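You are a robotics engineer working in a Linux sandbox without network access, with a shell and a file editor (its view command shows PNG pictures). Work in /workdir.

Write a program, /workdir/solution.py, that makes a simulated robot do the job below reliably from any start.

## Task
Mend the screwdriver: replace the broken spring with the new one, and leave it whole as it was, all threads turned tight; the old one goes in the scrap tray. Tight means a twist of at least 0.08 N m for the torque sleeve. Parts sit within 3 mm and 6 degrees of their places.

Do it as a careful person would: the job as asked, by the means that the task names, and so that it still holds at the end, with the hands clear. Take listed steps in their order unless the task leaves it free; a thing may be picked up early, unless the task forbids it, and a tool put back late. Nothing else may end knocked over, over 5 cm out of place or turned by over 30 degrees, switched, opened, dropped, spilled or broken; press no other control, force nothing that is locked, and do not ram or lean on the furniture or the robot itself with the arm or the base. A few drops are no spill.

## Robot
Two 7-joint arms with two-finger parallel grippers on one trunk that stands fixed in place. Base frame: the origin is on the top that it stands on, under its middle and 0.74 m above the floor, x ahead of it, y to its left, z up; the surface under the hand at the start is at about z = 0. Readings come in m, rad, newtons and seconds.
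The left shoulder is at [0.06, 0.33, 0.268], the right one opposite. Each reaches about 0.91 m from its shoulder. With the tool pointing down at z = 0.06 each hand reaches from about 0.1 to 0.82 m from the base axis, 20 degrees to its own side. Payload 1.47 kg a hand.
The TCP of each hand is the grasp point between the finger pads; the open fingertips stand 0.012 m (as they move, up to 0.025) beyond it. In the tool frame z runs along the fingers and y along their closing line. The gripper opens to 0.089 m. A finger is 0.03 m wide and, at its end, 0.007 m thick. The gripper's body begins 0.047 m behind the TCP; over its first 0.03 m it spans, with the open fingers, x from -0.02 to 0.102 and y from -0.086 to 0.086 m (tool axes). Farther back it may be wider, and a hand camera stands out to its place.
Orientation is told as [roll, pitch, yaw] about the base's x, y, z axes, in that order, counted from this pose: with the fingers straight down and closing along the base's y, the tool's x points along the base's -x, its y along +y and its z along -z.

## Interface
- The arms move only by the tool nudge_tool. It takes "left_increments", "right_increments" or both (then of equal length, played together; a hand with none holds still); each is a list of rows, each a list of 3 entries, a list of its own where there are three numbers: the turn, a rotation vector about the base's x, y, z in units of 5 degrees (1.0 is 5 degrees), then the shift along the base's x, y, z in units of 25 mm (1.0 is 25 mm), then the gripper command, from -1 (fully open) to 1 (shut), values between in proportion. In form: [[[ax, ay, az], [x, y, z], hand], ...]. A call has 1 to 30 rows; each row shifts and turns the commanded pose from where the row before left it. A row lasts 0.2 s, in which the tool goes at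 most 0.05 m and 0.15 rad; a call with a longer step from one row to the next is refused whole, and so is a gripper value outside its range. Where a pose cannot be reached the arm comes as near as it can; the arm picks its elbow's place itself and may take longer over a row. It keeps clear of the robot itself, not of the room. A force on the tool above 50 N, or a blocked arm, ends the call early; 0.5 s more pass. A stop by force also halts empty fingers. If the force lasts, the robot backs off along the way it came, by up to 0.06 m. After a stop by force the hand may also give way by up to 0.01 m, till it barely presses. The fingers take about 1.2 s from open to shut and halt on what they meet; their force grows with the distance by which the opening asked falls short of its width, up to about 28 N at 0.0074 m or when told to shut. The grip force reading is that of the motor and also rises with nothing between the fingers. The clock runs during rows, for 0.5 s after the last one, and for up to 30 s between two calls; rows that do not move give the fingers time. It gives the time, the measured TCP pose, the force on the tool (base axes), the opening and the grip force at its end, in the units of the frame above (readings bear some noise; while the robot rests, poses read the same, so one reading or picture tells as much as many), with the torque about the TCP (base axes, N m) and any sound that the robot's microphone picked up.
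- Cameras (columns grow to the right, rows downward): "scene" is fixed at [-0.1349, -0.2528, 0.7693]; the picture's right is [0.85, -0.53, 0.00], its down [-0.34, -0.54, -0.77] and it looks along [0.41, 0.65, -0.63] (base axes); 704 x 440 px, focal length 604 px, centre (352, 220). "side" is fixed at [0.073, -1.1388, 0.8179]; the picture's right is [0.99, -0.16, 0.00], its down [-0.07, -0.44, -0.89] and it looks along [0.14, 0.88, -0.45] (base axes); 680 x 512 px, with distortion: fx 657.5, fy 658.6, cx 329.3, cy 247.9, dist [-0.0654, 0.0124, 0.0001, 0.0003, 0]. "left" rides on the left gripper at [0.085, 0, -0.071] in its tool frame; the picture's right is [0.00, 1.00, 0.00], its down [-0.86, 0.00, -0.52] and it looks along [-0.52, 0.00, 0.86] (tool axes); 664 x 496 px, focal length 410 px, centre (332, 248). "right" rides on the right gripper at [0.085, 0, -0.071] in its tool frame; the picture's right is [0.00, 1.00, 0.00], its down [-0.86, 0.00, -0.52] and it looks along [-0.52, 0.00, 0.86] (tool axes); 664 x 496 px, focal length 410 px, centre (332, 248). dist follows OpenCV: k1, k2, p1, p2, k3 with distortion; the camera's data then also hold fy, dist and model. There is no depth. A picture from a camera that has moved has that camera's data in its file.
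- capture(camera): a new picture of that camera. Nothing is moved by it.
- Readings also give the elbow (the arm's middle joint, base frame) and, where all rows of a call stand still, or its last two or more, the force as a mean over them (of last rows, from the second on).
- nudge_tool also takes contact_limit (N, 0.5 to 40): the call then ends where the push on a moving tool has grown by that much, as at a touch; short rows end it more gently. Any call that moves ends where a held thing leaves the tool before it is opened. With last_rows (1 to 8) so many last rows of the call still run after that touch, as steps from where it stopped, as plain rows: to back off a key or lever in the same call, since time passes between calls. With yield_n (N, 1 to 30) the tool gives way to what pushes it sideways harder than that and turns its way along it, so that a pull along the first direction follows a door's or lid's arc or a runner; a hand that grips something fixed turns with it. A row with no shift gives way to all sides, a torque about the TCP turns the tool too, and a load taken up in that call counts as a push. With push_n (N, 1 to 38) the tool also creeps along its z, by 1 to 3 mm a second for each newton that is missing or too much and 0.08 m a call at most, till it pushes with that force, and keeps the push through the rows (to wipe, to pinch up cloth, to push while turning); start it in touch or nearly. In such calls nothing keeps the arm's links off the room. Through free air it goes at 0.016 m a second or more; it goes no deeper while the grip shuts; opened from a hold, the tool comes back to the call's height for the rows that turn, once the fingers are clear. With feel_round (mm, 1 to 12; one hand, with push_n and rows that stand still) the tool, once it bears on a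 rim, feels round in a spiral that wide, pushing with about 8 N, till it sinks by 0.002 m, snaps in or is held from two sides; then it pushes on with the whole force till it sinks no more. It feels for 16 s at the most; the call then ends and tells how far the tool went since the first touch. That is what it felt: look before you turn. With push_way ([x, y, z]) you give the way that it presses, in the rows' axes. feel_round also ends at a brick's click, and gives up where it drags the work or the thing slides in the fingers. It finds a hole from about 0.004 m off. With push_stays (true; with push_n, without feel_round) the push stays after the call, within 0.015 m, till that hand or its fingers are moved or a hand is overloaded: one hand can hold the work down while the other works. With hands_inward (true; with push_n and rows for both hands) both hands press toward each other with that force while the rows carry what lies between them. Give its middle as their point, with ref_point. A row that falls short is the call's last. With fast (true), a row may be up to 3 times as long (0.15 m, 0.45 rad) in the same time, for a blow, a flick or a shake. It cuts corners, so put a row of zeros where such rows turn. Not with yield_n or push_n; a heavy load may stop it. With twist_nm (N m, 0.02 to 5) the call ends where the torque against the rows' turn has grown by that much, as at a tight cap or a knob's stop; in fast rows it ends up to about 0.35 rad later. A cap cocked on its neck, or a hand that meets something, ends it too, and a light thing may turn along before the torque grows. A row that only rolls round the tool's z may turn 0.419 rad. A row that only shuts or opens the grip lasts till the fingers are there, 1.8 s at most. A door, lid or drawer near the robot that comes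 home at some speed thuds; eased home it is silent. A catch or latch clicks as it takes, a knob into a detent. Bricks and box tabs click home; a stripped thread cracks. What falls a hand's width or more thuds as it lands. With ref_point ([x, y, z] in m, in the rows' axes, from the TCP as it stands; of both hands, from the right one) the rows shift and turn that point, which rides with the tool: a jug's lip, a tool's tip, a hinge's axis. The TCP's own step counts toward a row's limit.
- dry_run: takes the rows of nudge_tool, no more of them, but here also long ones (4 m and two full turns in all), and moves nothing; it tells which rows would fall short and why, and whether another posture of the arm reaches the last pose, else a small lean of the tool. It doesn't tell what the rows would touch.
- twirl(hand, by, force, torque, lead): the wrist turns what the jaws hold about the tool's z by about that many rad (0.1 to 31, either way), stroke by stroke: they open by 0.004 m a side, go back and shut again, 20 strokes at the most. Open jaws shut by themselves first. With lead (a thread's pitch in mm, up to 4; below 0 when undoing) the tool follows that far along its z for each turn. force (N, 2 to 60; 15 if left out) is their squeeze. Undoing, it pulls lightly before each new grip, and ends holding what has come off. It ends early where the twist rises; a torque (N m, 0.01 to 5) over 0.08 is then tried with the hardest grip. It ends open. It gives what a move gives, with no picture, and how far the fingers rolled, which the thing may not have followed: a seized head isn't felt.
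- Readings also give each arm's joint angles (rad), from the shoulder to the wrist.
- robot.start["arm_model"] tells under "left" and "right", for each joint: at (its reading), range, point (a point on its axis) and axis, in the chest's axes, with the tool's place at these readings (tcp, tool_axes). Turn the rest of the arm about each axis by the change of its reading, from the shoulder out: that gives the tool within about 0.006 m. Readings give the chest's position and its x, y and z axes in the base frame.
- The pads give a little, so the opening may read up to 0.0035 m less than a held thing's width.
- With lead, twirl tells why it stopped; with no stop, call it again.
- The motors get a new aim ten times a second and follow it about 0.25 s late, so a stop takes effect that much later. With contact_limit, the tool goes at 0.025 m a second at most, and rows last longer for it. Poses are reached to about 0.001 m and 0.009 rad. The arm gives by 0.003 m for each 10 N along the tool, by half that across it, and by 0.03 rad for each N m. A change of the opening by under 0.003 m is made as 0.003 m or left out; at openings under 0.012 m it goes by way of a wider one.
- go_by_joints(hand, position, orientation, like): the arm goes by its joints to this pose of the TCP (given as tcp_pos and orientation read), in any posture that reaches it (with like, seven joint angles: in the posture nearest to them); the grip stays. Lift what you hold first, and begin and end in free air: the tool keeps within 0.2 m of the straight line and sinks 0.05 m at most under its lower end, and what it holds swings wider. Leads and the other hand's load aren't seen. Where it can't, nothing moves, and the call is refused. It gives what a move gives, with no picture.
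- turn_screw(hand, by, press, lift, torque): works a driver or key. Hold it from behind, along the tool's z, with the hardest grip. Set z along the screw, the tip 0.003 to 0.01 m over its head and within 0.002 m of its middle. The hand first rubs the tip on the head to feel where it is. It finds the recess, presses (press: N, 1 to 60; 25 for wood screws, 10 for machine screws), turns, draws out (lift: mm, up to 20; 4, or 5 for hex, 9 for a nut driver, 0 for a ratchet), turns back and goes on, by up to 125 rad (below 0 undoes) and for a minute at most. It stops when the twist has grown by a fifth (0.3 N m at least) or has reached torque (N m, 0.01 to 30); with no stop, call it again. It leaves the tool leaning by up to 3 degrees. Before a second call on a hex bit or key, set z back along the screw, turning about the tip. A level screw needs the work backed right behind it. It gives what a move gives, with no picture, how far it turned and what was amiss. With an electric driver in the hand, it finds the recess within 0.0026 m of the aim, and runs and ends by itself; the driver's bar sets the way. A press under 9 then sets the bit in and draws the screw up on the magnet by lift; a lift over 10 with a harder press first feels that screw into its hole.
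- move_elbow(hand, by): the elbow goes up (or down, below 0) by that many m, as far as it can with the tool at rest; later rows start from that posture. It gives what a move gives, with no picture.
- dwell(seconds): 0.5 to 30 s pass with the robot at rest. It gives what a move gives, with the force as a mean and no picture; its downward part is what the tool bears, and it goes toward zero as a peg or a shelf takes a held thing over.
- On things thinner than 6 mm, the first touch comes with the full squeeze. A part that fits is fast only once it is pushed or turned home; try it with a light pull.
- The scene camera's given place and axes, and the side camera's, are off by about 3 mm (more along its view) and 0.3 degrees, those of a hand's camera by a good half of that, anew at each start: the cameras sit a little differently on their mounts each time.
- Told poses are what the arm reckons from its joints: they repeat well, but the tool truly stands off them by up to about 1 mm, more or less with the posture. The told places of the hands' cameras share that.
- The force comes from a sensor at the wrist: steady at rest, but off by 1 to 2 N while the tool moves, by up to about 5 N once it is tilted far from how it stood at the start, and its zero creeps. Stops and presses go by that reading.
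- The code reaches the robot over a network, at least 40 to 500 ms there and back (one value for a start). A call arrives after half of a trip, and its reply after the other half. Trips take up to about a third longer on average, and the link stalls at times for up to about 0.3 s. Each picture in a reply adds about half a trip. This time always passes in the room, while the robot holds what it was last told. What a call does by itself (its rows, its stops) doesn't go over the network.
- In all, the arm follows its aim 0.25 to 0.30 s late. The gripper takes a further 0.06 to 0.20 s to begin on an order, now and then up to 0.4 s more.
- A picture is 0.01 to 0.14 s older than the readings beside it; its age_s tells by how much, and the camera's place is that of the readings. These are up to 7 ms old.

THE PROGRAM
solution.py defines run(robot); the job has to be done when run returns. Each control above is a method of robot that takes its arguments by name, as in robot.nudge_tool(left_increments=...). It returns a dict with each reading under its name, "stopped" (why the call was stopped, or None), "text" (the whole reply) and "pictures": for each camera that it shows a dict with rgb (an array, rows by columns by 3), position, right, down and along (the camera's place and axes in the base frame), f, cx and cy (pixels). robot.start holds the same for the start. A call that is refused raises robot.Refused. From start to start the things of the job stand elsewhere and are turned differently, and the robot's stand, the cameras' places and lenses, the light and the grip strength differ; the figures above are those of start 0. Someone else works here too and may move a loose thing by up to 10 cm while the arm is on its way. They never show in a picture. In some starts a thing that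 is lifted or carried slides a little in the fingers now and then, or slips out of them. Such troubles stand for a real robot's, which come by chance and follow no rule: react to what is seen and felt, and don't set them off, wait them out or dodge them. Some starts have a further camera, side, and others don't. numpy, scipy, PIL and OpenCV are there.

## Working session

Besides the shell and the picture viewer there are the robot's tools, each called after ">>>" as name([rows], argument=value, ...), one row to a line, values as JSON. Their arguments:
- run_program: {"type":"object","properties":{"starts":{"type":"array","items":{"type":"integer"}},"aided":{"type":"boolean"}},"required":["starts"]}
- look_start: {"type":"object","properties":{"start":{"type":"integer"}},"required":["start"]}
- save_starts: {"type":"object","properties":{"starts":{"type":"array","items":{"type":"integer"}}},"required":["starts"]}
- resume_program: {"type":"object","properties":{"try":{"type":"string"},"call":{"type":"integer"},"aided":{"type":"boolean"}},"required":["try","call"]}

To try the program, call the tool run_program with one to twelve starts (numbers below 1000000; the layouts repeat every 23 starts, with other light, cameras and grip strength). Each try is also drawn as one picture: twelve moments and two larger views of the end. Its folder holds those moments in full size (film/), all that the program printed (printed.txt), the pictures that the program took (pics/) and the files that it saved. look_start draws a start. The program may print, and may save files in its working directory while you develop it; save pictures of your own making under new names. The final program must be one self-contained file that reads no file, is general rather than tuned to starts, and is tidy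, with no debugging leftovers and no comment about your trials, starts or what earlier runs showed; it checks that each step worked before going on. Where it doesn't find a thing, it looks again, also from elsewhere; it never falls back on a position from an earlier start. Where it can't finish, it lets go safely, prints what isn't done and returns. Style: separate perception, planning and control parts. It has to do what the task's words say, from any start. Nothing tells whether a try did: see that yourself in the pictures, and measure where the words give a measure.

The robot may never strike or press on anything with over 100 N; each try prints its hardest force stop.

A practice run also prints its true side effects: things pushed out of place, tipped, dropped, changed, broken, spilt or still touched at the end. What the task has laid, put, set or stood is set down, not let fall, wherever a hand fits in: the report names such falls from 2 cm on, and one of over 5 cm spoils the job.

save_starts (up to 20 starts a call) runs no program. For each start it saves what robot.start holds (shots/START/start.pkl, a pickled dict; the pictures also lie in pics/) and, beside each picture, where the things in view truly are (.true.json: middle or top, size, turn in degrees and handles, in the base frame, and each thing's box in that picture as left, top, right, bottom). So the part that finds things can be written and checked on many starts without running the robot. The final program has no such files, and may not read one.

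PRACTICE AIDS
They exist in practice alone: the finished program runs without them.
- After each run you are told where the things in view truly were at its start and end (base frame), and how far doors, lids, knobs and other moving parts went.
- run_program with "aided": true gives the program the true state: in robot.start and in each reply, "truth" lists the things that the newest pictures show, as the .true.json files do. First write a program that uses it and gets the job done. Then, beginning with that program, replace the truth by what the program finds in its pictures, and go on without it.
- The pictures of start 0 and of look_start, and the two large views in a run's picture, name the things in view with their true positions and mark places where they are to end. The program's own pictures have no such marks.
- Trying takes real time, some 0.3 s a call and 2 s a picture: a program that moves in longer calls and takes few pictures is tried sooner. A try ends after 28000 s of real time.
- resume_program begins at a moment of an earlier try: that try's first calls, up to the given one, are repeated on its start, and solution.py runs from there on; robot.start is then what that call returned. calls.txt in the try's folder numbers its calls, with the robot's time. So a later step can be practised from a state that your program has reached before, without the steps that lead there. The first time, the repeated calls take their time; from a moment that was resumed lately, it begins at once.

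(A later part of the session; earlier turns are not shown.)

```bash
cd /workdir && cat src/b_perception.py
```

```text
# =============================================================================
# Perception
# =============================================================================

# Middle and half width of the hue in degrees, least saturation, least chroma.
COLOURS = {
    "blue": (228, 17, 0.45, 0.035),
    "yellow": (47, 14, 0.48, 0.06),
    "orange": (38, 14, 0.45, 0.09),
    "rust": (19, 12, 0.42, 0.03),
    "red": (358, 11, 0.50, 0.05),
    "teal": (196, 15, 0.45, 0.04),
}

CELL = 0.003
GRID = np.stack(np.meshgrid(np.arange(-0.1, 0.7, CELL), np.arange(-0.8, 0.8, CELL), 0.0,
                            indexing="ij"), axis=-1)[:, :, 0]
COMPASS = np.array([level(angle)[:2] for angle in np.linspace(0, 2 * np.pi, 40, endpoint=False)])


def on_grid(chart, points):
    """Look up a chart of the bench at these points."""
    cells = np.rint((np.asarray(points)[..., :2] - GRID[0, 0, :2]) / CELL).astype(int)
    return chart[cells[..., 0].clip(0, chart.shape[0] - 1), cells[..., 1].clip(0, chart.shape[1] - 1)]


def grid_distance(point):
    return np.linalg.norm(GRID[..., :2] - point[:2], axis=-1)


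def depth_within(mask):
    """For each pixel of a region, its distance from the region's border."""
    return cv2.distanceTransform(mask.astype(np.uint8), cv2.DIST_L2, 5)


def room_within(chart):
    return CELL * depth_within(chart)


def disc(radius):
    return cv2.getStructuringElement(cv2.MORPH_ELLIPSE, (2 * int(round(radius)) + 1,) * 2)


def largest_region(mask):
    count, labels, stats, _ = cv2.connectedComponentsWithStats(mask.astype(np.uint8), connectivity=4)
    return labels == 1 + np.argmax(stats[1:, cv2.CC_STAT_AREA]) if count > 1 else labels > 0


def pixels_of(mask):
    return np.argwhere(mask)[:, ::-1].astype(float)


def extent(pixels):
    """How far a shape reaches in each direction of the picture: its convex outline."""
    return (pixels @ COMPASS.T).max(axis=0)


class View:
    """A picture with its camera."""

    def __init__(self, picture, tool=None, mount_error=np.zeros(3)):
        self.rgb = cv2.GaussianBlur(np.asarray(picture["rgb"], np.float32) / 255, (0, 0), 0.7)
        self.tool = tool
        self.pos = np.array(picture["position"], float) + (tool.axes @ mount_error if tool else 0.0)
        self.axes = Rotation.from_matrix(
            np.column_stack([picture[key] for key in ("right", "down", "along")])).as_matrix()
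        self.focal = np.array([picture["f"], picture.get("fy", picture["f"])])
        self.centre = np.array([picture["cx"], picture["cy"]]) - 0.5
        self.radial = np.array(picture.get("dist", [0.0, 0.0]))[:2]
        self._masks = {}

    def _stretch(self, flat):
        square = np.minimum((flat ** 2).sum(axis=-1, keepdims=True), 2.0)
        return 1 + self.radial[0] * square + self.radial[1] * square ** 2

    def project(self, points):
        local = (points - self.pos) @ self.axes
        flat = local[..., :2] / np.maximum(local[..., 2:], 1e-3)
        return flat * self._stretch(flat) * self.focal + self.centre

    def rays(self, pixels):
        flat = bent = (pixels - self.centre) / self.focal
        for _ in range(3):
            flat = bent / self._stretch(flat)
        return unit(np.concatenate([flat, np.ones_like(flat[..., :1])], axis=-1)) @ self.axes.T

    def on_plane(self, pixels, z):
        rays = self.rays(pixels)
        return self.pos + rays * (z - self.pos[2]) / np.minimum(rays[..., 2:], -1e-3)

    def scale(self, point):
        """Pixels per metre at this point."""
        return self.focal[0] / max((point - self.pos) @ self.axes[:, 2], 0.02)

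    def shows(self, points):
        pixels = self.project(points)
        return bool(np.all((pixels > 1) & (pixels < np.array(self.rgb.shape[1::-1]) - 2)))

    def sample(self, image, points, outside=0.0):
        pixels = self.project(points)
        return map_coordinates(np.asarray(image, np.float32), [pixels[..., 1], pixels[..., 0]],
                               order=1, cval=outside)

    def silhouette(self, points, margin=0.0):
        mask = np.zeros(self.rgb.shape[:2], np.uint8)
        hull = cv2.convexHull(np.rint(self.project(points)).clip(-5000, 5000).astype(np.int32))
        cv2.fillConvexPoly(mask, hull, 1)
        if margin:
            cv2.polylines(mask, [hull], True, 1, 1 + int(2 * margin * self.scale(points.mean(axis=0))))
        return mask > 0

    @cached_property
    def hsv(self):
        return np.moveaxis(cv2.cvtColor(self.rgb, cv2.COLOR_RGB2HSV), -1, 0)

    @cached_property
    def grey_level(self):
        """The brightness of the bench: the darker share of what has no colour."""
        _, saturation, value = self.hsv
        greys = value[(saturation < 0.25) & (value > 0.35 * np.percentile(value, 90))]
        return float(np.percentile(greys, 35)) if greys.size else 0.5

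    def mask(self, colour):
        if colour not in self._masks:
            hue, saturation, value = self.hsv
            if colour == "black":
                found = (value < 0.55 * self.grey_level) & (saturation * value < 0.07)
            else:
                middle, spread, least_saturation, least_chroma = COLOURS[colour]
                found = ((np.abs((hue - middle + 180) % 360 - 180) < spread)
                         & (saturation > least_saturation) & (saturation * value > least_chroma))
            self._masks[colour] = found
        return self._masks[colour]


# ---- The workplace ----------------------------------------------------------


def facing_side(view, spots, radius, heights, angles):
    """Points on the camera's side of upright cylinders that stand at these spots."""
    bearing = np.arctan2(view.pos[1] - spots[:, 1], view.pos[0] - spots[:, 0])[:, None] + np.array(angles)
    x, y = spots[:, :1] + radius * np.cos(bearing), spots[:, 1:2] + radius * np.sin(bearing)
    return np.concatenate([np.stack([x, y, np.full_like(x, z)], axis=-1) for z in heights], axis=1)


def find_screwdriver(views):
    """The spot where an orange band sits between a teal body and a black sleeve, or None."""
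    band = SLEEVE_TIGHT + BAND_ABOVE_FOOT

    def share(view, mask, spots, heights, angles, radius=SLEEVE.radius):
        return view.sample(mask, facing_side(view, spots, radius, heights, angles)).mean(axis=1)

    def likeness(view, spots):
        body = share(view, view.mask("teal"), spots, (0.06, 0.08, 0.1, 0.12, 0.13), (-0.7, 0, 0.7))
        beside_body = share(view, view.mask("teal"), spots, (0.06, 0.08), (-1.5, 1.5), 0.04)
        sleeve = share(view, view.mask("black"), spots, (0.168, 0.178, 0.188), (-0.9, 0, 0.9))
        return (body - 0.8 * beside_body).clip(0) * sleeve

    best, best_score = None, 0.2
    for view in views:
        spots = view.on_plane(pixels_of(view.mask("orange")), band)
        spots = spots[(spots[:, 0] > 0) & (np.linalg.norm(spots, axis=1) < 0.9)] * (1, 1, 0)
        if not len(spots):
            continue
        spots += SLEEVE.radius * unit(spots - at_height(view.pos, 0.0))
        orange = cv2.dilate(view.mask("orange").astype(np.uint8), disc(1))
        scores = likeness(view, spots) * share(view, orange, spots, (band,), np.linspace(-1, 1, 7))
        scores *= sum(likeness(other, spots) for other in views)
        if scores.max() > best_score:
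            best, best_score = spots[scores.argmax()], scores.max()
    return best


def bare_bench(view):
    """Chart of where this view shows the empty bench: its largest plain grey region."""
    brightness = np.log(cv2.GaussianBlur(view.rgb.mean(axis=2), (0, 0), 1.2) + 0.05)
    slope = np.hypot(*np.gradient(brightness))
    plain = (slope < 0.018) & (cv2.blur(view.hsv[1], (5, 5)) < 0.25) & ~view.mask("black")
    region = largest_region(cv2.morphologyEx(plain.astype(np.uint8), cv2.MORPH_OPEN, disc(2)))
    region = cv2.morphologyEx(region.astype(np.uint8), cv2.MORPH_CLOSE, disc(2))
    return view.sample(cv2.dilate(region, disc(2)), GRID) > 0.5


def looks_vacant(view, spot, part, in_tray):
    """Whether nothing but the bench, or the tray's floor, shows where the part is to stand."""
    area = grid_distance(spot) < part.radius + 0.006
    empty = view.sample(view.mask("red"), GRID[area] + UP * spot[2]) if in_tray else bare_bench(view)[area]
    return empty.mean() > 0.75


def find_leaflet(views, bare):
    """The middle of the leaflet's foot edge, with x toward its back, or None."""
    paper, seen = np.zeros((2,) + bare.shape, np.float32)
    for view in views:
        red, _, blue = np.moveaxis(cv2.GaussianBlur(view.rgb, (0, 0), 1.0) + 0.02, -1, 0)
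        creaminess = np.where(view.hsv[1] < 0.35, np.log(red) + 3 * np.log(red / blue), -9.0)
        chart = view.sample(creaminess, GRID, np.nan)
        shown = ~np.isnan(chart)
        if (shown & bare).any():
            paper += shown & (chart > np.median(chart[shown & bare]) + 0.35)
            seen += shown & (view.sample(view.mask("black"), GRID) < 0.5)
    paper = (paper / np.maximum(seen, 1)).clip(0, 1)
    half = int(LEAFLET_SIZE[1] / 2 / CELL) + 8
    steps = CELL * np.stack(np.mgrid[-half:half + 1, -half:half + 1], axis=-1)
    best, best_score = None, 0.3
    for facing in np.radians(np.arange(-50, 51, 1.5)):
        behind, along = steps @ level(facing)[:2], steps @ level(facing + np.pi / 2)[:2]
        edge = np.clip(behind / CELL, -1, 1) * (np.abs(behind) < 0.014) * (np.abs(along) < LEAFLET_SIZE[1] / 2)
        scores = cv2.filter2D(paper, -1, (edge / edge.clip(0).sum()).astype(np.float32))
        if scores.max() > best_score:
            best_score = scores.max()
            best = Pose(GRID.reshape(-1, 3)[scores.argmax()], turn(UP * facing))
    return best


def find_holder(spot, bare):
    """The holder's square plate round this spot, turned so that it covers the least bare bench."""
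    corners = np.array([[x, y, 0.0] for x in np.linspace(-1, 1, 31) for y in np.linspace(-1, 1, 31)])
    poses = [Pose(at_height(spot, 0.0), turn(UP * angle)) for angle in np.radians(np.arange(-45, 45, 1.5))]
    return min(poses, key=lambda pose: on_grid(bare, pose.to_world(corners * (PLATE_HALF + 0.008))).sum())


def tray_outline(tray):
    rounding = 0.012
    rim = np.c_[np.sign(COMPASS.round(6)) * (TRAY_HALF[:2] - rounding) + rounding * COMPASS, np.zeros(len(COMPASS))]
    return tray.to_world(np.vstack([rim, rim + 2 * TRAY_HALF[2] * UP]))


def find_tray(views):
    """The red tray's pose, from the view in which its outline fits best, or None."""
    best, best_misfit = None, 0.004
    for view in views:
        pixels = pixels_of(largest_region(view.mask("red")))
        if len(pixels) < 200:
            continue
        outline, middle = extent(pixels) + 0.5, view.on_plane(pixels.mean(axis=0), TRAY_HALF[2])

        def tray(values):
            return Pose(at_height(values, 0.0), turn(UP * values[2]))

        for angle in np.radians([0, 45, 90, 135]):
            fit = least_squares(lambda values: extent(view.project(tray_outline(tray(values)))) - outline,
                                [middle[0], middle[1], angle], loss="cauchy", f_scale=2.0,
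                                x_scale=[0.01, 0.01, 0.2], max_nfev=30)
            misfit = np.percentile(np.abs(fit.fun), 70) / view.scale(middle)
            if misfit < best_misfit:
                best, best_misfit = tray(fit.x), misfit
    return best


# ---- The parts --------------------------------------------------------------

GREATEST_DOUBT = 0.1     # the misfit that is allowed, as a share of a part's radius


def band_rays(view, placing, margin):
    """Rays to the sleeve's orange band, sought near this placing, or None."""
    zone = placing.rims() if margin > 0.01 else placing.circle(BAND_ABOVE_FOOT, BAND_RADIUS)
    scale = view.scale(placing.centre)
    deep_in_black = depth_within(view.mask("black")) > 0.008 * scale
    beside_sleeve = depth_within(~deep_in_black) < 1 + 0.012 * scale
    pixels = pixels_of(view.mask("orange") & view.silhouette(zone, margin) & beside_sleeve)
    return view.rays(pixels[::1 + len(pixels) // 200]) if len(pixels) >= 25 else None


def band_misfit(eye, rays, placing):
    """By how much each ray misses the band's middle line, on the side that faces the eye."""
    band = placing.circle(BAND_ABOVE_FOOT, BAND_RADIUS, 72)
    spokes = unit(band - band.mean(axis=0))
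    sights = unit(band - eye)
    facing = (spokes * sights).sum(axis=1) < 0.1
    band, sights = band[facing], sights[facing]
    nearest = (rays @ sights.T).argmax(axis=1)
    across = unit(np.cross(sights, np.cross(placing.axis, spokes[facing])))[nearest]
    misses = (rays - sights[nearest]) * np.linalg.norm(band - eye, axis=1)[nearest, None]
    sideways = (misses * across).sum(axis=1)
    beyond_end = (np.linalg.norm(misses - sideways[:, None] * across, axis=1) - 0.001).clip(0)
    return np.copysign(np.hypot(sideways, beyond_end), sideways)


def centre_on_band(views, spot):
    """From views of the tight sleeve round the tool's axis: its spot and the camera's mounting error."""
    sleeve = Placing.standing(SLEEVE, spot, SLEEVE_TIGHT)
    sights = [(view, band_rays(view, sleeve, 0.008)) for view in views]
    if any(rays is None for _, rays in sights):
        return None

    def misfit(values):
        placing = Placing.standing(SLEEVE, spot[:2] + values[:2], SLEEVE_TIGHT)
        misses = [band_misfit(view.pos + view.tool.axes @ values[2:], rays, placing) for view, rays in sights]
        return np.concatenate(misses + [values[2:] * 0.5])

    fit = least_squares(lambda mm: 1e3 * misfit(mm / 1e3), np.zeros(5), loss="soft_l1", f_scale=1.5)
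    if np.median(np.abs(fit.fun)) > 1.2:
        return None
    return at_height(spot[:2] + fit.x[:2] / 1e3, 0.0), fit.x[2:] / 1e3


def outline_near(view, guess, margin):
    """The convex outline of a patch of the part's colour that lies wholly near the guess, or None."""
    scale, zone = view.scale(guess.centre), view.silhouette(guess.rims(), margin).astype(np.uint8)
    mask = view.mask("black") | view.mask("orange") if guess.part is SLEEVE else view.mask(guess.part.colour)
    mask = cv2.morphologyEx(cv2.morphologyEx(mask * zone, cv2.MORPH_CLOSE, disc(1)), cv2.MORPH_OPEN, disc(1))
    patch = largest_region(cv2.dilate(mask, disc(1 + 0.001 * scale))) & (mask > 0)
    if patch.sum() < 0.6 * (guess.part.radius * scale) ** 2 or not cv2.erode(zone, disc(2))[patch].all():
        return None
    return extent(pixels_of(patch)) + 0.3


class Trace:
    """What one view shows of a part near a guess: its outline and, of the sleeve, the band."""

    def __init__(self, view, guess, margin):
        between_fingers = np.linalg.norm(guess.centre - view.tool.pos) < 0.04
        partly_hidden = between_fingers or guess.lowest > 0.02
        self.view = view
        self.free_sides = COMPASS[:, 1] < (-0.5 if between_fingers else 0.4 if partly_hidden else np.inf)
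        self.rays = band_rays(view, guess, margin) if guess.part is SLEEVE else None
        self.outline = None if guess.part is SLEEVE and partly_hidden else outline_near(view, guess, margin)

    def __bool__(self):
        return self.outline is not None or self.rays is not None

    def misses(self, placing):
        """For each thing shown, by how much its points miss this placing."""
        if self.outline is not None:
            rounding = placing.part.rounding
            core = extent(self.view.project(placing.rims(inset=rounding)))
            yield (core - self.outline)[self.free_sides] / self.view.scale(placing.centre) + rounding
        if self.rays is not None:
            yield 0.5 * band_misfit(self.view.pos, self.rays, placing)


def fit_placing(traces, guess):
    """Shift the guess at its height, and turn it if it lies, till it fits the traces.

    Returns the placing and by how much the traces typically miss it.  Views after the first get a small shift
    of their own, as cameras are never quite where they are told to be.
    """
    def placing(values, view=0):
        shift = values[1:3] + (values[1 + 2 * view:3 + 2 * view] if view else 0.0)
        swing = values[0] / 20 if guess.lying else 0.0
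        return Placing(guess.part, guess.centre + at_height(shift / 1e3, 0.0), turn(UP * swing) @ guess.axis)

    def misses(values):
        return [miss for view, trace in enumerate(traces) for miss in trace.misses(placing(values, view))]

    def residuals(values):
        return np.concatenate([1e3 * miss for miss in misses(values)] + [0.01 * values[:1], 0.3 * values[3:]])

    values = np.zeros(1 + 2 * len(traces))
    for loss in ("soft_l1", "cauchy"):
        values = least_squares(residuals, values, loss=loss, f_scale=0.5, max_nfev=20, xtol=1e-3).x
    values[3:] = values[3:].clip(-4, 4)
    return placing(values), float(np.mean([np.percentile(np.abs(miss), 70) for miss in misses(values)]))


def confirm_part(view, guess, margin=0.009):
    """The part's exact placing if the view shows it about as guessed, else None."""
    trace = Trace(view, guess, margin)
    if not trace:
        return None
    placing, doubt = fit_placing([trace], guess)
    fits = doubt < GREATEST_DOUBT * guess.part.radius and apart(placing.centre, guess.centre) < margin
    return placing if fits else None


def recognise_part(views, part, spot, floor):
    """The placing of a part that all views show standing, lying or upside down near this spot, or None."""
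    guesses = [Placing.standing(part, spot, floor)]
    traces = [Trace(view, guesses[0], 0.03) for view in views]
    if not all(traces) or part is SLEEVE and all(trace.rays is None for trace in traces):
        return None
    if part is SLEEVE:
        guesses.append(replace(guesses[0], axis=-UP))
    for angle in np.arange(0, 2 * np.pi if part is SLEEVE else np.pi, np.pi / 4):
        guesses.append(Placing(part, at_height(spot, floor + part.radius), level(angle)))
    placing, doubt = min((fit_placing(traces, guess) for guess in guesses), key=lambda fit: fit[1])
    return placing if doubt < GREATEST_DOUBT * part.radius else None


def likely_spots(views, part, region):
    """Spots of the region that show a patch of the part's colour and size, the likeliest first."""
    core = disc(0.8 * part.radius / CELL).astype(np.float32)
    reach = np.hypot(part.radius, part.height / 2)
    steps = CELL * np.hypot(*np.mgrid[-25:26, -25:26])
    surround = ((steps > 1.6 * reach) & (steps < 1.6 * reach + 0.012)).astype(np.float32)
    scores = np.zeros(region.shape, np.float32)
    for view in views:
        chart = view.sample(view.mask(part.colour), GRID + UP * part.height / 2)
        patch = cv2.filter2D(chart, -1, core / core.sum()) - 2 * cv2.filter2D(chart, -1, surround / surround.sum())
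        scores += patch.clip(0) * region
    spots = []
    while scores.max() > 0.25 and len(spots) < 4:
        spots.append(GRID.reshape(-1, 3)[scores.argmax()])
        scores[grid_distance(spots[-1]) < 2.5 * reach] = 0
    return spots
```

```bash
cd /workdir && cat src/c_planning.py
```

```text
# =============================================================================
# Planning
# =============================================================================

# ---- The robot --------------------------------------------------------------

# An arm that is stretched straight up: link, radius and middle line, from the shoulder.
LINKS = [
    (0, 0.048, [(0, 0, -0.268), (0, 0, 0)]),
    (1, 0.050, [(0, 0, 0), (0, -0.06, 0)]),
    (2, 0.050, [(0, -0.07, 0), (0, -0.07, 0.09), (0, 0, 0.12), (0, 0, 0.2)]),
    (3, 0.048, [(0, 0, 0.2), (0.0525, 0, 0.293)]),
    (4, 0.045, [(0.0525, 0, 0.293), (0.0525, 0.07, 0.293), (-0.025, 0.07, 0.37), (-0.025, 0, 0.38),
                (-0.025, 0, 0.52)]),
    (5, 0.038, [(-0.025, 0, 0.5), (-0.025, 0.05, 0.57), (-0.025, 0.05, 0.6355)]),
    (6, 0.041, [(-0.101, 0, 0.69), (-0.025, 0, 0.6355), (-0.101, 0, 0.6355), (-0.101, 0, 0.73)]),
]

# Opposite corners, in the tool frame, of the gripper's body, motor, camera, strut and plug.
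GRIPPER_BOXES = [
    ((-0.022, -0.055, -0.08), (0.022, 0.055, -0.047)),
    ((-0.034, -0.053, -0.15), (0.034, 0.053, -0.08)),
    ((-0.06, -0.021, -0.122), (-0.03, 0.021, -0.08)),
    ((0.072, -0.016, -0.097), (0.105, 0.016, -0.064)),
    ((0.03, -0.006, -0.13), (0.08, 0.006, -0.09)),
    ((-0.01, 0.035, -0.175), (0.01, 0.055, -0.155)),
]

SELF_MARGIN = 0.018     # the robot does not come nearer to itself than this


def box_surface(corner, opposite, spacing):
    ticks = [np.linspace(a, b, 2 + int(abs(b - a) / spacing)) for a, b in zip(corner, opposite)]
    points = np.array(list(product(*ticks)))
    return points[(np.isclose(points, corner) | np.isclose(points, opposite)).any(axis=1)]


@lru_cache(maxsize=None)
def gripper_surface(opening):
    """Points on the gripper, in the tool frame."""
    tip, pad = finger_reach(opening), opening / 2
    finger = np.vstack([
        box_surface((-FINGER_HALF_WIDTH, pad, tip - 0.012), (FINGER_HALF_WIDTH, pad + 0.007, tip), 0.006),
        box_surface((-FINGER_HALF_WIDTH, pad, tip - 0.05), (FINGER_HALF_WIDTH, pad + 0.015, tip - 0.012), 0.008),
        box_surface((-0.01, pad, -0.075), (0.01, 0.06 + 0.29 * opening, -0.03), 0.012)])
    return np.vstack([finger, finger * (1, -1, 1)] + [box_surface(*box, 0.016) for box in GRIPPER_BOXES])


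class Arm:
    """Kinematics and shape of one arm."""

    def __init__(self, start, name):
        model = start["arm_model"][name]
        chest = Pose(np.array(start["chest position"]), np.array(start["chest axes"]).T)
        self.limits = (np.array(model["range"]) + (0.03, -0.03)).T
        self.pivots = chest.to_world(model["point"])
        self.hinges = unit(np.array(model["axis"]) @ chest.axes.T)
        self.tool = Pose(chest.to_world(model["tcp"]), chest.axes @ np.array(model["tool_axes"]).T)
        self.pivots, self.hinges, self.tool = self.chain(-np.array(model["at"]))
        self.shoulder = self.pivots[0]
        self.sense = np.sign(self.hinges[0, 2])
        self.balls = [(link, radius, self.shoulder + np.vstack([
            np.linspace(a, b, 2 + int(np.linalg.norm(np.subtract(b, a)) / 0.035)) for a, b in zip(line, line[1:])]))
            for link, radius, line in LINKS]

    def links(self, joints):
        """How each link is displaced from the stretched arm."""
        links = [Pose(np.zeros(3), np.eye(3))]
        for pivot, hinge, angle in zip(self.pivots, self.hinges, joints):
            rotation = turn(hinge * angle)
            links.append(Pose(links[-1].to_world(pivot - rotation @ pivot), links[-1].axes @ rotation))
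        return links

    def chain(self, joints):
        links = self.links(joints)
        return (np.array([link.to_world(pivot) for link, pivot in zip(links, self.pivots)]),
                np.array([link.axes @ hinge for link, hinge in zip(links, self.hinges)]),
                Pose(links[-1].to_world(self.tool.pos), links[-1].axes @ self.tool.axes))

    def shape(self, joints, numbers, margin=0.0):
        """The links with these numbers, as balls."""
        links = self.links(joints)
        chosen = [self.balls[number] for number in numbers]
        return Balls(np.vstack([links[link].to_world(line) for link, _, line in chosen]),
                     np.concatenate([np.full(len(line), radius + margin) for _, radius, line in chosen]))

    def solve(self, pose, joints):
        """Joint angles near the given ones that reach the pose, or None."""
        for _ in range(40):
            pivots, hinges, tool = self.chain(joints)
            error = np.r_[pose.pos - tool.pos, 0.2 * turn_between(tool.axes, pose.axes)]
            if np.linalg.norm(error) < 0.0005:
                return joints
            jacobian = np.c_[np.cross(hinges, tool.pos - pivots), 0.2 * hinges]
            step = jacobian @ np.linalg.solve(jacobian.T @ jacobian + 1e-4 * np.eye(6), error)
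            joints = np.clip(joints + step * min(1.0, 0.3 / np.abs(step).max()), *self.limits)
        return None

    def posture(self, pose):
        """The usual posture, elbow up, that reaches the pose, or None."""
        _, bearing, _, roll, _ = self.to_polar(pose)
        return self.solve(pose, np.array([self.sense * bearing, -0.5, 0, 2.3, 0, 1.3, -self.sense * roll]))

    def to_polar(self, pose, joints=None):
        """Radius, bearing and height about the arm's base; the wrist's roll from camera outward; tilt."""
        bearing = heading(pose.pos - self.shoulder)
        about = 0.0 if joints is None else -0.5 * self.sense * joints[6]
        roll = about + wrap(pose.side - bearing - about)
        return np.array([apart(pose.pos, self.shoulder), bearing, pose.pos[2], roll, pose.tilt])

    def from_polar(self, radius, bearing, height, roll=0.0, tilt=0.0):
        return Pose(at_height(self.shoulder + radius * level(bearing), height), tool_axes(bearing + roll, tilt))


# ---- Obstacles --------------------------------------------------------------


def beyond(excess):
    """Signed distance from a solid, given by how much points exceed its half sizes."""
    return np.linalg.norm(excess.clip(0), axis=1) + excess.max(axis=1).clip(None, 0)


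@dataclass(eq=False)
class Balls:
    centres: np.ndarray
    radii: np.ndarray

    def distance(self, points):
        return (cdist(points, self.centres) - self.radii).min(axis=1)

    def gap_to(self, solid):
        return (solid.distance(self.centres) - self.radii).min()


@dataclass(eq=False)
class Box:
    frame: Pose
    middle: np.ndarray
    half: np.ndarray

    def distance(self, points):
        return beyond(np.abs(self.frame.to_local(points) - self.middle) - self.half)


@dataclass(eq=False)
class Post:
    spot: np.ndarray
    radius: float
    top: float

    def distance(self, points):
        return beyond(np.c_[np.linalg.norm(points[:, :2] - self.spot[:2], axis=1) - self.radius,
                            points[:, 2] - self.top])


class Clutter:
    """Whatever covers the bench and is not known: taken to be the taller the wider it is."""

    def __init__(self, chart):
        self.outside = room_within(~chart)
        self.top = (0.02 + room_within(chart)).clip(0.07, 0.28)

    def distance(self, points):
        return beyond(np.c_[on_grid(self.outside, points) - CELL, points[:, 2] - on_grid(self.top, points)])


@dataclass(eq=False)
class Bench:
    """What is known of the workplace."""
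    arm_bases: list
    bare: np.ndarray = field(default_factory=lambda: np.zeros(GRID.shape[:2], bool))
    holder: Pose = None
    tray: Pose = None
    leaflet: Pose = None
    parts: dict = field(default_factory=dict)

    @property
    def spindle(self):
        return self.holder.pos

    def note(self, placing):
        if placing:
            self.parts[placing.part] = placing

    def on_spindle(self, placing):
        return apart(placing.centre, self.spindle) < 0.006 and placing.lowest > 0.1

    def in_tray(self, point):
        return self.tray is not None and bool(np.all(np.abs(self.tray.to_local(point))[:2] < TRAY_HALF[:2]))

    def floor_at(self, spot):
        if np.all(np.abs(self.holder.to_local(spot))[:2] < PLATE_HALF[:2]):
            return 2 * PLATE_HALF[2]
        return TRAY_FLOOR if self.in_tray(spot) else 0.0

    def furniture(self):
        solids = [Post(np.zeros(3), 0.08, 0.13), Balls(np.linspace((0, 0, 0.1), (-0.1, 0, 0.7), 16), 0.05)]
        solids += [Post(base, 0.064, 0.015) for base in self.arm_bases]
        if self.holder:
            solids += [Box(self.holder, UP * half[2], half) for half in (PLATE_HALF, SOCKET_HALF)]
            solids += [Post(self.spindle, radius, top)
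                       for radius, top in ((0.028, 0.14), (0.019, 0.203), (0.005, BIT_TIP))]
        if self.tray:
            solids += [Box(self.tray, TRAY_HALF * (UP + way * axis) - 0.0015 * way * axis,
                           TRAY_HALF * (1 - axis) + 0.0015 * axis) for axis in (X, Y) for way in (1, -1)]
        if self.leaflet:
            depth, width, height = LEAFLET_SIZE
            slope = Pose(self.leaflet.pos, self.leaflet.axes @ turn(-Y * np.arctan2(height, depth)))
            half = np.array([np.hypot(depth, height), width, 0.1]) / 2
            solids.append(Box(slope, half * (1, 0, -1), half))
        return solids

    def obstacles(self, without=None):
        solids = self.furniture()
        cells = GRID.reshape(-1, 3)
        known = np.any([solid.distance(cells) < 0.03 for solid in solids], axis=0).reshape(self.bare.shape)
        if self.tray:
            known |= grid_distance(self.tray.pos) < TRAY_HALF[0]
        unknown = cv2.morphologyEx((~self.bare & ~known).astype(np.uint8), cv2.MORPH_OPEN, disc(0.021 / CELL))
        solids.append(Clutter(unknown > 0))
        for part, placing in self.parts.items():
            if part is not without and not self.on_spindle(placing):
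                rims = placing.rims()
                solids.append(Post(placing.centre, max(apart(rim, placing.centre) for rim in rims), rims[:, 2].max()))
        return solids

    def free_spots(self, arm, without):
        """Bare spots with room for a part, where this arm works with its fingers down; the best first."""
        room = room_within(cv2.morphologyEx(self.bare.astype(np.uint8), cv2.MORPH_CLOSE, disc(1)))
        for part, placing in self.parts.items():
            if part is not without:
                room = np.minimum(room, grid_distance(placing.centre) - 0.035)
        radius = grid_distance(arm.shoulder)
        scores = room.clip(0, 0.06) - 0.1 * radius - 0.05 * np.abs(GRID[..., 1])
        scores[(room < 0.03) | (radius < 0.235) | (radius > 0.5)] = -1
        spots = []
        while scores.max() > -1 and len(spots) < 12:
            spots.append(GRID.reshape(-1, 3)[scores.argmax()])
            scores[grid_distance(spots[-1]) < 0.03] = -1
        return spots


# ---- Where to grip, let go and look -----------------------------------------

STANDOFF = 0.06
ROLLS = np.radians(np.arange(-165, 166, 15))
STEEP_TILTS = np.radians([0, -8, 8, -15, 15, -22, 25, 35, 45, 58])
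TURNING_TILTS = np.radians([-30, 60])


@dataclass(frozen=True, eq=False)
class Target:
    """A pose to work at, which the tool enters along its fingers from `standoff` behind."""
    pose: Pose
    opening: float
    standoff: float = 0.0
    cost: float = 0.0           # how much clearance it is worth to avoid this target
    next_tilt: float = 0.0      # of a grip: the tilt with which to set the part down

    @property
    def hover(self):
        return self.pose.shifted(-self.standoff * self.pose.axes[:, 2])


def wide_opening(part):
    return 2 * part.radius + 0.02


def narrow_opening(part):
    return 2 * part.radius + 0.009


def grip_standing(placing, side, tilt=0.0, raised=0.0):
    """The pose whose pads cover a standing part, their lowest corner just above its foot."""
    axes, lean = tool_axes(side, tilt), 1 if tilt >= 0 else -1
    corner = np.array([-lean * FINGER_HALF_WIDTH, 0, finger_reach(2 * placing.part.radius)])
    place = (at_height(placing.centre, placing.lowest + placing.part.bare + raised)
             - lean * level(side) * FINGER_HALF_WIDTH * (1 - abs(tilt) / np.radians(45)))
    return Pose(place - axes @ corner, axes)


def grip_lying(placing, side, tilt):
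    """The pose whose pads cover a lying part, but for the end that points away from the camera."""
    axes, part = tool_axes(side, tilt), placing.part
    corners = np.array([[x, 0, finger_reach(2 * part.radius)] for x in (-FINGER_HALF_WIDTH, FINGER_HALF_WIDTH)])
    corners = corners @ axes.T
    along = part.bare - part.height / 2 - corners[0] @ level(side)
    return Pose(at_height(placing.centre + along * level(side), placing.lowest + 0.0015 - corners[:, 2].min()), axes)


def top_grips(arm, placing):
    """Grips with the fingers straight down, as needed to put a part on the spindle."""
    if not placing.upright:
        return []
    bearing = heading(placing.centre - arm.shoulder)
    return [Target(grip_standing(placing, bearing + roll), opening(placing.part), STANDOFF, 0.002 * abs(roll) + cost)
            for roll in ROLLS for opening, cost in ((wide_opening, 0.0), (narrow_opening, 0.003))]


def righting_grips(arm, placing):
    """Grips by which a lying part can be stood up, or one that is upside down laid down."""
    part, (low, high) = placing.part, TURNING_TILTS
    if placing.lying:
        ends = (placing.axis,) if part is SLEEVE else (placing.axis, -placing.axis)
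        tilts = np.radians([-25, -15] if part is SLEEVE else [-15, -8])
        return [Target(grip_lying(placing, heading(end), tilt), wide_opening(part), STANDOFF, 0.01 * tilt, high)
                for end in ends for tilt in tilts]
    bearing = heading(placing.centre - arm.shoulder)
    return [Target(grip_standing(placing, bearing + roll, tilt, 0.012), wide_opening(part), STANDOFF,
                   0.002 * abs(roll), low + high - tilt) for roll in ROLLS for tilt in TURNING_TILTS]


def shifting_grips(arm, placing):
    """All grips by which a part can be carried elsewhere just as it rests."""
    part, bearing = placing.part, heading(placing.centre - arm.shoulder)
    if placing.lying:
        poses = [(grip_lying(placing, heading(end), tilt), tilt, 0.0)
                 for end in (placing.axis, -placing.axis) for tilt in STEEP_TILTS]
    else:
        poses = [(grip_standing(placing, bearing + roll, tilt, raised), tilt, 0.001 * abs(roll) + 0.4 * raised)
                 for roll in ROLLS for tilt in STEEP_TILTS for raised in (0.0, 0.4 * part.height)]
    return [Target(pose, opening(part), STANDOFF, cost + 0.008 * abs(tilt) + extra, tilt)
            for pose, tilt, cost in poses for opening, extra in ((wide_opening, 0.0), (narrow_opening, 0.003))]


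def releases(arm, held, spots, floor, tilts):
    """Poses that rest a held part on one of the spots; earlier spots and tilts are preferred."""
    targets = []
    for (rank, spot), (lean, tilt), roll in product(enumerate(spots), enumerate(tilts), ROLLS):
        axes = tool_axes(heading(spot - arm.shoulder) + roll, tilt)
        hanging = held.out_of(Pose(np.zeros(3), axes))
        pose = Pose(at_height(spot - hanging.centre, floor - hanging.lowest), axes)
        targets.append(Target(pose, narrow_opening(held.part), STANDOFF,
                              0.0005 * rank + 0.001 * lean + 0.002 * abs(roll)))
    return targets


def viewpoints(arm, point, opening, unlike=None):
    """Poses whose camera has the point in the middle of its picture, from a side unlike the given one."""
    targets = []
    for roll, tilt, distance in product(ROLLS[1::2], np.radians([0, 20, -15, 45]), (0.19, 0.26, 0.34, 0.42)):
        side = heading(point - arm.shoulder) + roll
        axes = tool_axes(side, tilt)
        cost = 0.05 * distance + 0.002 * abs(roll) + 0.005 * abs(tilt)
        if unlike is None or abs(wrap(side - unlike)) > 0.9:
            targets.append(Target(Pose(point - axes @ (HAND_CAMERA + distance * HAND_SIGHT), axes), opening, cost=cost))
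    return targets


# ---- How to get there -------------------------------------------------------

LEAST_CLEARANCE = 0.002
AMPLE_CLEARANCE = 0.015


def eased(length, angle):
    """The shares of a leg that are covered after each row, starting and ending gently."""
    rows = int(np.ceil(np.pi / 2 * max(length / 0.036, angle / 0.135)))
    return (1 - np.cos(np.linspace(0, np.pi, rows + 1)[1:])) / 2


class Planner:
    """Finds clear poses and routes for one arm, with what it holds, among fixed obstacles."""

    def __init__(self, arm, obstacles, held=None):
        self.arm, self.obstacles = arm, obstacles
        self.load = held.rims(12) if held else np.zeros((0, 3))

    def tool_clearance(self, pose, opening):
        surface = gripper_surface(round(opening, 3))
        points = pose.to_world(np.vstack([surface, self.load]))
        above_bench = points[:len(surface)][surface[:, 2] < -0.04, 2].min()
        return min([above_bench] + [solid.distance(points).min() for solid in self.obstacles])

    def arm_clearance(self, joints, pose, opening):
        column, upper, wrist = (self.arm.shape(joints, links) for links in ((0, 1, 2), (3, 4), (5, 6)))
        gripper = pose.to_world(gripper_surface(round(opening, 3)))
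        own = min(wrist.gap_to(column), column.distance(gripper).min() - SELF_MARGIN)
        others = min([wrist.gap_to(solid) for solid in self.obstacles]
                     + [upper.gap_to(solid) for solid in self.obstacles if not isinstance(solid, Clutter)]
                     + [(wrist.centres[:, 2] - wrist.radii).min()])
        return min(own, others - 0.004)

    def sweep(self, joints, poses, opening, needed):
        """The least clearance along the poses and the final joint angles; it gives up under `needed`."""
        least = np.inf
        for pose in poses:
            least = min(least, self.tool_clearance(pose, opening))
            joints = self.arm.solve(pose, joints) if least >= needed else None
            if joints is None:
                return -np.inf, None
            least = min(least, self.arm_clearance(joints, pose, opening))
        return least, joints

    def workable(self, targets):
        """The targets that the arm can enter, the best first."""
        def merit(target, clearance):
            return min(clearance, AMPLE_CLEARANCE) - target.cost if clearance >= LEAST_CLEARANCE else -np.inf

        def for_tool(target):
            return self.tool_clearance(target.pose, target.opening)

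        def for_all(target):
            joints = self.arm.posture(target.hover)
            way_in = [target.hover.toward(target.pose, share) for share in (0, 0.5, 0.75, 1)]
            return -np.inf if joints is None else self.sweep(joints, way_in, target.opening, LEAST_CLEARANCE)[0]

        # Each check can only lower a target's merit, so only the leader needs its next one.
        merits = np.array([merit(target, AMPLE_CLEARANCE) for target in targets] + [-np.inf])
        checks = [[for_all, for_tool] for _ in targets]
        while merits.max() > -np.inf:
            best = merits.argmax()
            if checks[best]:
                merits[best] = merit(targets[best], checks[best].pop()(targets[best]))
            else:
                merits[best] = -np.inf
                yield targets[best]

    def through(self, corners):
        """Poses, one a row, that swing round the arm's base from one polar corner to the next."""
        poses = []
        for start, end in zip(corners, corners[1:]):
            radial, swing, rise, roll, tilt = end - start
            length = np.linalg.norm([radial, swing * max(start[0], end[0]), rise])
            angle = max(np.hypot(swing + roll, tilt), abs(swing))
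            if length > 0.001 or angle > 0.01:
                poses += [self.arm.from_polar(*(start + share * (end - start))) for share in eased(length, angle)]
        return poses

    @staticmethod
    def detours(start, end):
        """Ever wider ways from one polar pose to another: up, across and down."""
        top = max(start[2], end[2])
        for height, radius in product([top] + [z for z in (0.16, 0.29, 0.37) if z > top], (None, 0.24, 0.3, 0.19)):
            first, last = start.copy(), end.copy()
            first[2] = last[2] = height
            if radius is None:
                yield [start, first, last, end]
                continue
            first[[0, 4]] = last[[0, 4]] = radius, 0.0
            yield [start, first, last, end]
            first[3] = last[3] = 0.0
            yield [start, first, last, end]
        yield [start, end]

    def routes(self, pose, joints, target):
        """Clear routes from this pose to the target's hover pose, those with ample clearance first."""
        ends = min(self.tool_clearance(end, target.opening) for end in (pose, target.hover))
        tight = []
        for corners in self.detours(self.arm.to_polar(pose, joints), self.arm.to_polar(target.hover)):
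            route = self.through(corners)[:-1] + [target.hover]
            needed = min(LEAST_CLEARANCE, ends - 0.001)
            clearance, arrived = self.sweep(joints, route, target.opening, needed)
            if clearance < needed or self.sweep(arrived, [target.pose], target.opening, -np.inf)[1] is None:
                continue
            if clearance >= min(AMPLE_CLEARANCE, 0.8 * ends):
                yield route
            else:
                tight.append((clearance, route))
        yield from (route for _, route in sorted(tight, key=lambda entry: -entry[0]))
```

```bash
cd /workdir && cat src/d_control.py
```

```text
# =============================================================================
# Control
# =============================================================================

ROWS_PER_CALL = 30
TOUCH = 3.0             # N
STROKE = 1.0            # the wrist rolls this far to either side
SLEEVE_GRIP = 2 * SLEEVE.radius - 0.01
STILL = np.zeros(3)


class Mishap(Exception):
    """A step did not go as planned."""


class NoWay(Mishap):
    """A hand cannot get to where it is wanted."""


class Hand:
    """Moves one arm and its gripper, and keeps track of what it holds."""

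    def __init__(self, robot, name):
        self.robot, self.name, self.readings = robot, name, robot.start
        self.arm = Arm(robot.start, name)
        self.asked_opening = FULL_OPENING
        self.mount_error = np.zeros(3)
        self.held = None    # a placing in the tool frame

    def reading(self, what):
        return np.array(self.readings[f"{self.name}_{what}"], float)

    @property
    def pose(self):
        rotation = Rotation.from_euler("xyz", self.reading("orientation")).as_matrix()
        return Pose(self.reading("tcp_pos"), rotation @ FINGERS_DOWN)

    @property
    def joints(self):
        return self.reading("joint angles")

    def look(self):
        return View(self.robot.capture(camera=self.name)["pictures"][self.name], self.pose, self.mount_error)

    def grips(self, part):
        return -0.004 < self.reading("finger_gap") - 2 * part.radius < 0.002

    # ---- Rows

    def row(self, rotation=STILL, shift=STILL):
        return [(np.degrees(rotation) / 5).tolist(), (shift / 0.025).tolist(),
                1 - 2 * self.asked_opening / FULL_OPENING]

    def grip_row(self, opening):
        self.asked_opening = opening
        return self.row()

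    def roll_rows(self, angle, step=0.4):
        count = max(1, int(np.ceil(abs(angle) / step - 0.01)))
        return [self.row(rotation=UP * angle / count)] * count

    def rows_along(self, poses):
        poses = [self.pose] + poses
        return [self.row(turn_between(a.axes, b.axes), b.pos - a.pos) for a, b in zip(poses, poses[1:])]

    def play(self, rows, **limits):
        """Run the rows; tells whether they ran to their end."""
        for first in range(0, len(rows), ROWS_PER_CALL):
            increments = {f"{self.name}_increments": rows[first:first + ROWS_PER_CALL]}
            self.readings = self.robot.nudge_tool(**increments, **limits)
            if self.held and not self.grips(self.held.part):
                lost, self.held = self.held.part, None
                raise Mishap(f"the {lost.name} slipped out of the fingers")
            if self.readings["stopped"]:
                return False
        return True

    # ---- Moves

    def can_follow(self, poses):
        stride = 1 + len(poses) // ROWS_PER_CALL
        rows = self.rows_along(poses[::-stride][::-1])
        try:
            return "every row is in reach" in self.robot.dry_run(**{f"{self.name}_increments": rows})["text"]
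        except self.robot.Refused:
            return False

    def follow(self, poses):
        if not self.play(self.rows_along(poses)) or not self.pose.is_near(poses[-1]):
            raise Mishap(f"the {self.name} arm was held up on its way")

    def straighten(self):
        """Bring the elbow into its usual place; for high, free air only."""
        posture = self.arm.posture(self.pose)
        if posture is not None and np.abs(posture - self.joints).max() > 0.2:
            self.readings = self.robot.go_by_joints(
                hand=self.name, position=self.pose.pos.tolist(),
                orientation=self.reading("orientation").tolist(), like=posture.tolist())

    def glide(self, goal):
        """Straight to the goal, through free air."""
        start = self.pose
        shares = eased(np.linalg.norm(goal.pos - start.pos), np.linalg.norm(turn_between(start.axes, goal.axes)))
        self.follow([start.toward(goal, share) for share in shares[:-1]] + [goal])

    def creep(self, goal, step=0.005):
        """Slowly toward the goal; tells whether it got there without touching anything."""
        start = self.pose
        count = 1 + int(np.linalg.norm(goal.pos - start.pos) / step)
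        poses = [start.toward(goal, share) for share in np.linspace(0, 1, count + 1)[1:]]
        return self.play(self.rows_along(poses), contact_limit=TOUCH)

    def feel_down(self, goal):
        """Sink onto the goal in short legs; tells how far above it something was touched, or None."""
        for height in (0.06, 0.042, 0.01, -0.005):
            if self.pose.pos[2] > goal.pos[2] + height + 0.002:
                if not self.creep(goal.shifted(UP * height), 0.005 if height > 0 else 0.002):
                    return self.pose.pos[2] - goal.pos[2]
        return None

    def set_opening(self, opening):
        self.play([self.grip_row(opening), self.row()])

    def let_go(self):
        part, self.held = self.held.part, None
        self.set_opening(narrow_opening(part))

    def lifting_force(self):
        self.play([self.row()] * 3)
        return -self.reading("mean force")[2]

    # ---- Turning the sleeve; `seat` is the pose that grips it in the middle of a stroke

    def begin_stroke(self, seat, roll):
        """Open, roll to one end of the stroke and centre there."""
        swing = roll - wrap(self.pose.side - seat.side)
        self.play([self.grip_row(narrow_opening(SLEEVE))] + self.roll_rows(swing))
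        if np.linalg.norm(self.pose.pos - seat.pos) > 0.001:
            self.glide(Pose(seat.pos, turn(UP * roll) @ seat.axes))

    def stroke(self, seat, sense, step=0.4, **limits):
        """Grip the sleeve and turn it, anticlockwise for a positive sense; tells whether it went all the way."""
        self.begin_stroke(seat, -sense * STROKE)
        return self.play([self.grip_row(SLEEVE_GRIP)] + self.roll_rows(2 * sense * STROKE, step), **limits)

    def cinch(self, seat, twist):
        """Turn the sleeve clockwise bit by bit; tells whether it came to resist with this twist."""
        self.begin_stroke(seat, STROKE)
        at_rest = self.reading("moment")[2]
        self.set_opening(SLEEVE_GRIP)
        for row in self.roll_rows(-2 * STROKE, 0.08):
            self.play([row])
            if self.reading("moment")[2] - at_rest >= twist:
                return True
        return False

    def comes_loose(self):
        """Whether what is gripped follows a light pull."""
        start, at_rest = self.pose, self.lifting_force()
        self.play([self.row(shift=UP * 0.0008)] * 2)
        loose = self.lifting_force() - at_rest < 1.8
        if not loose:
            self.glide(start)
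        return loose
```

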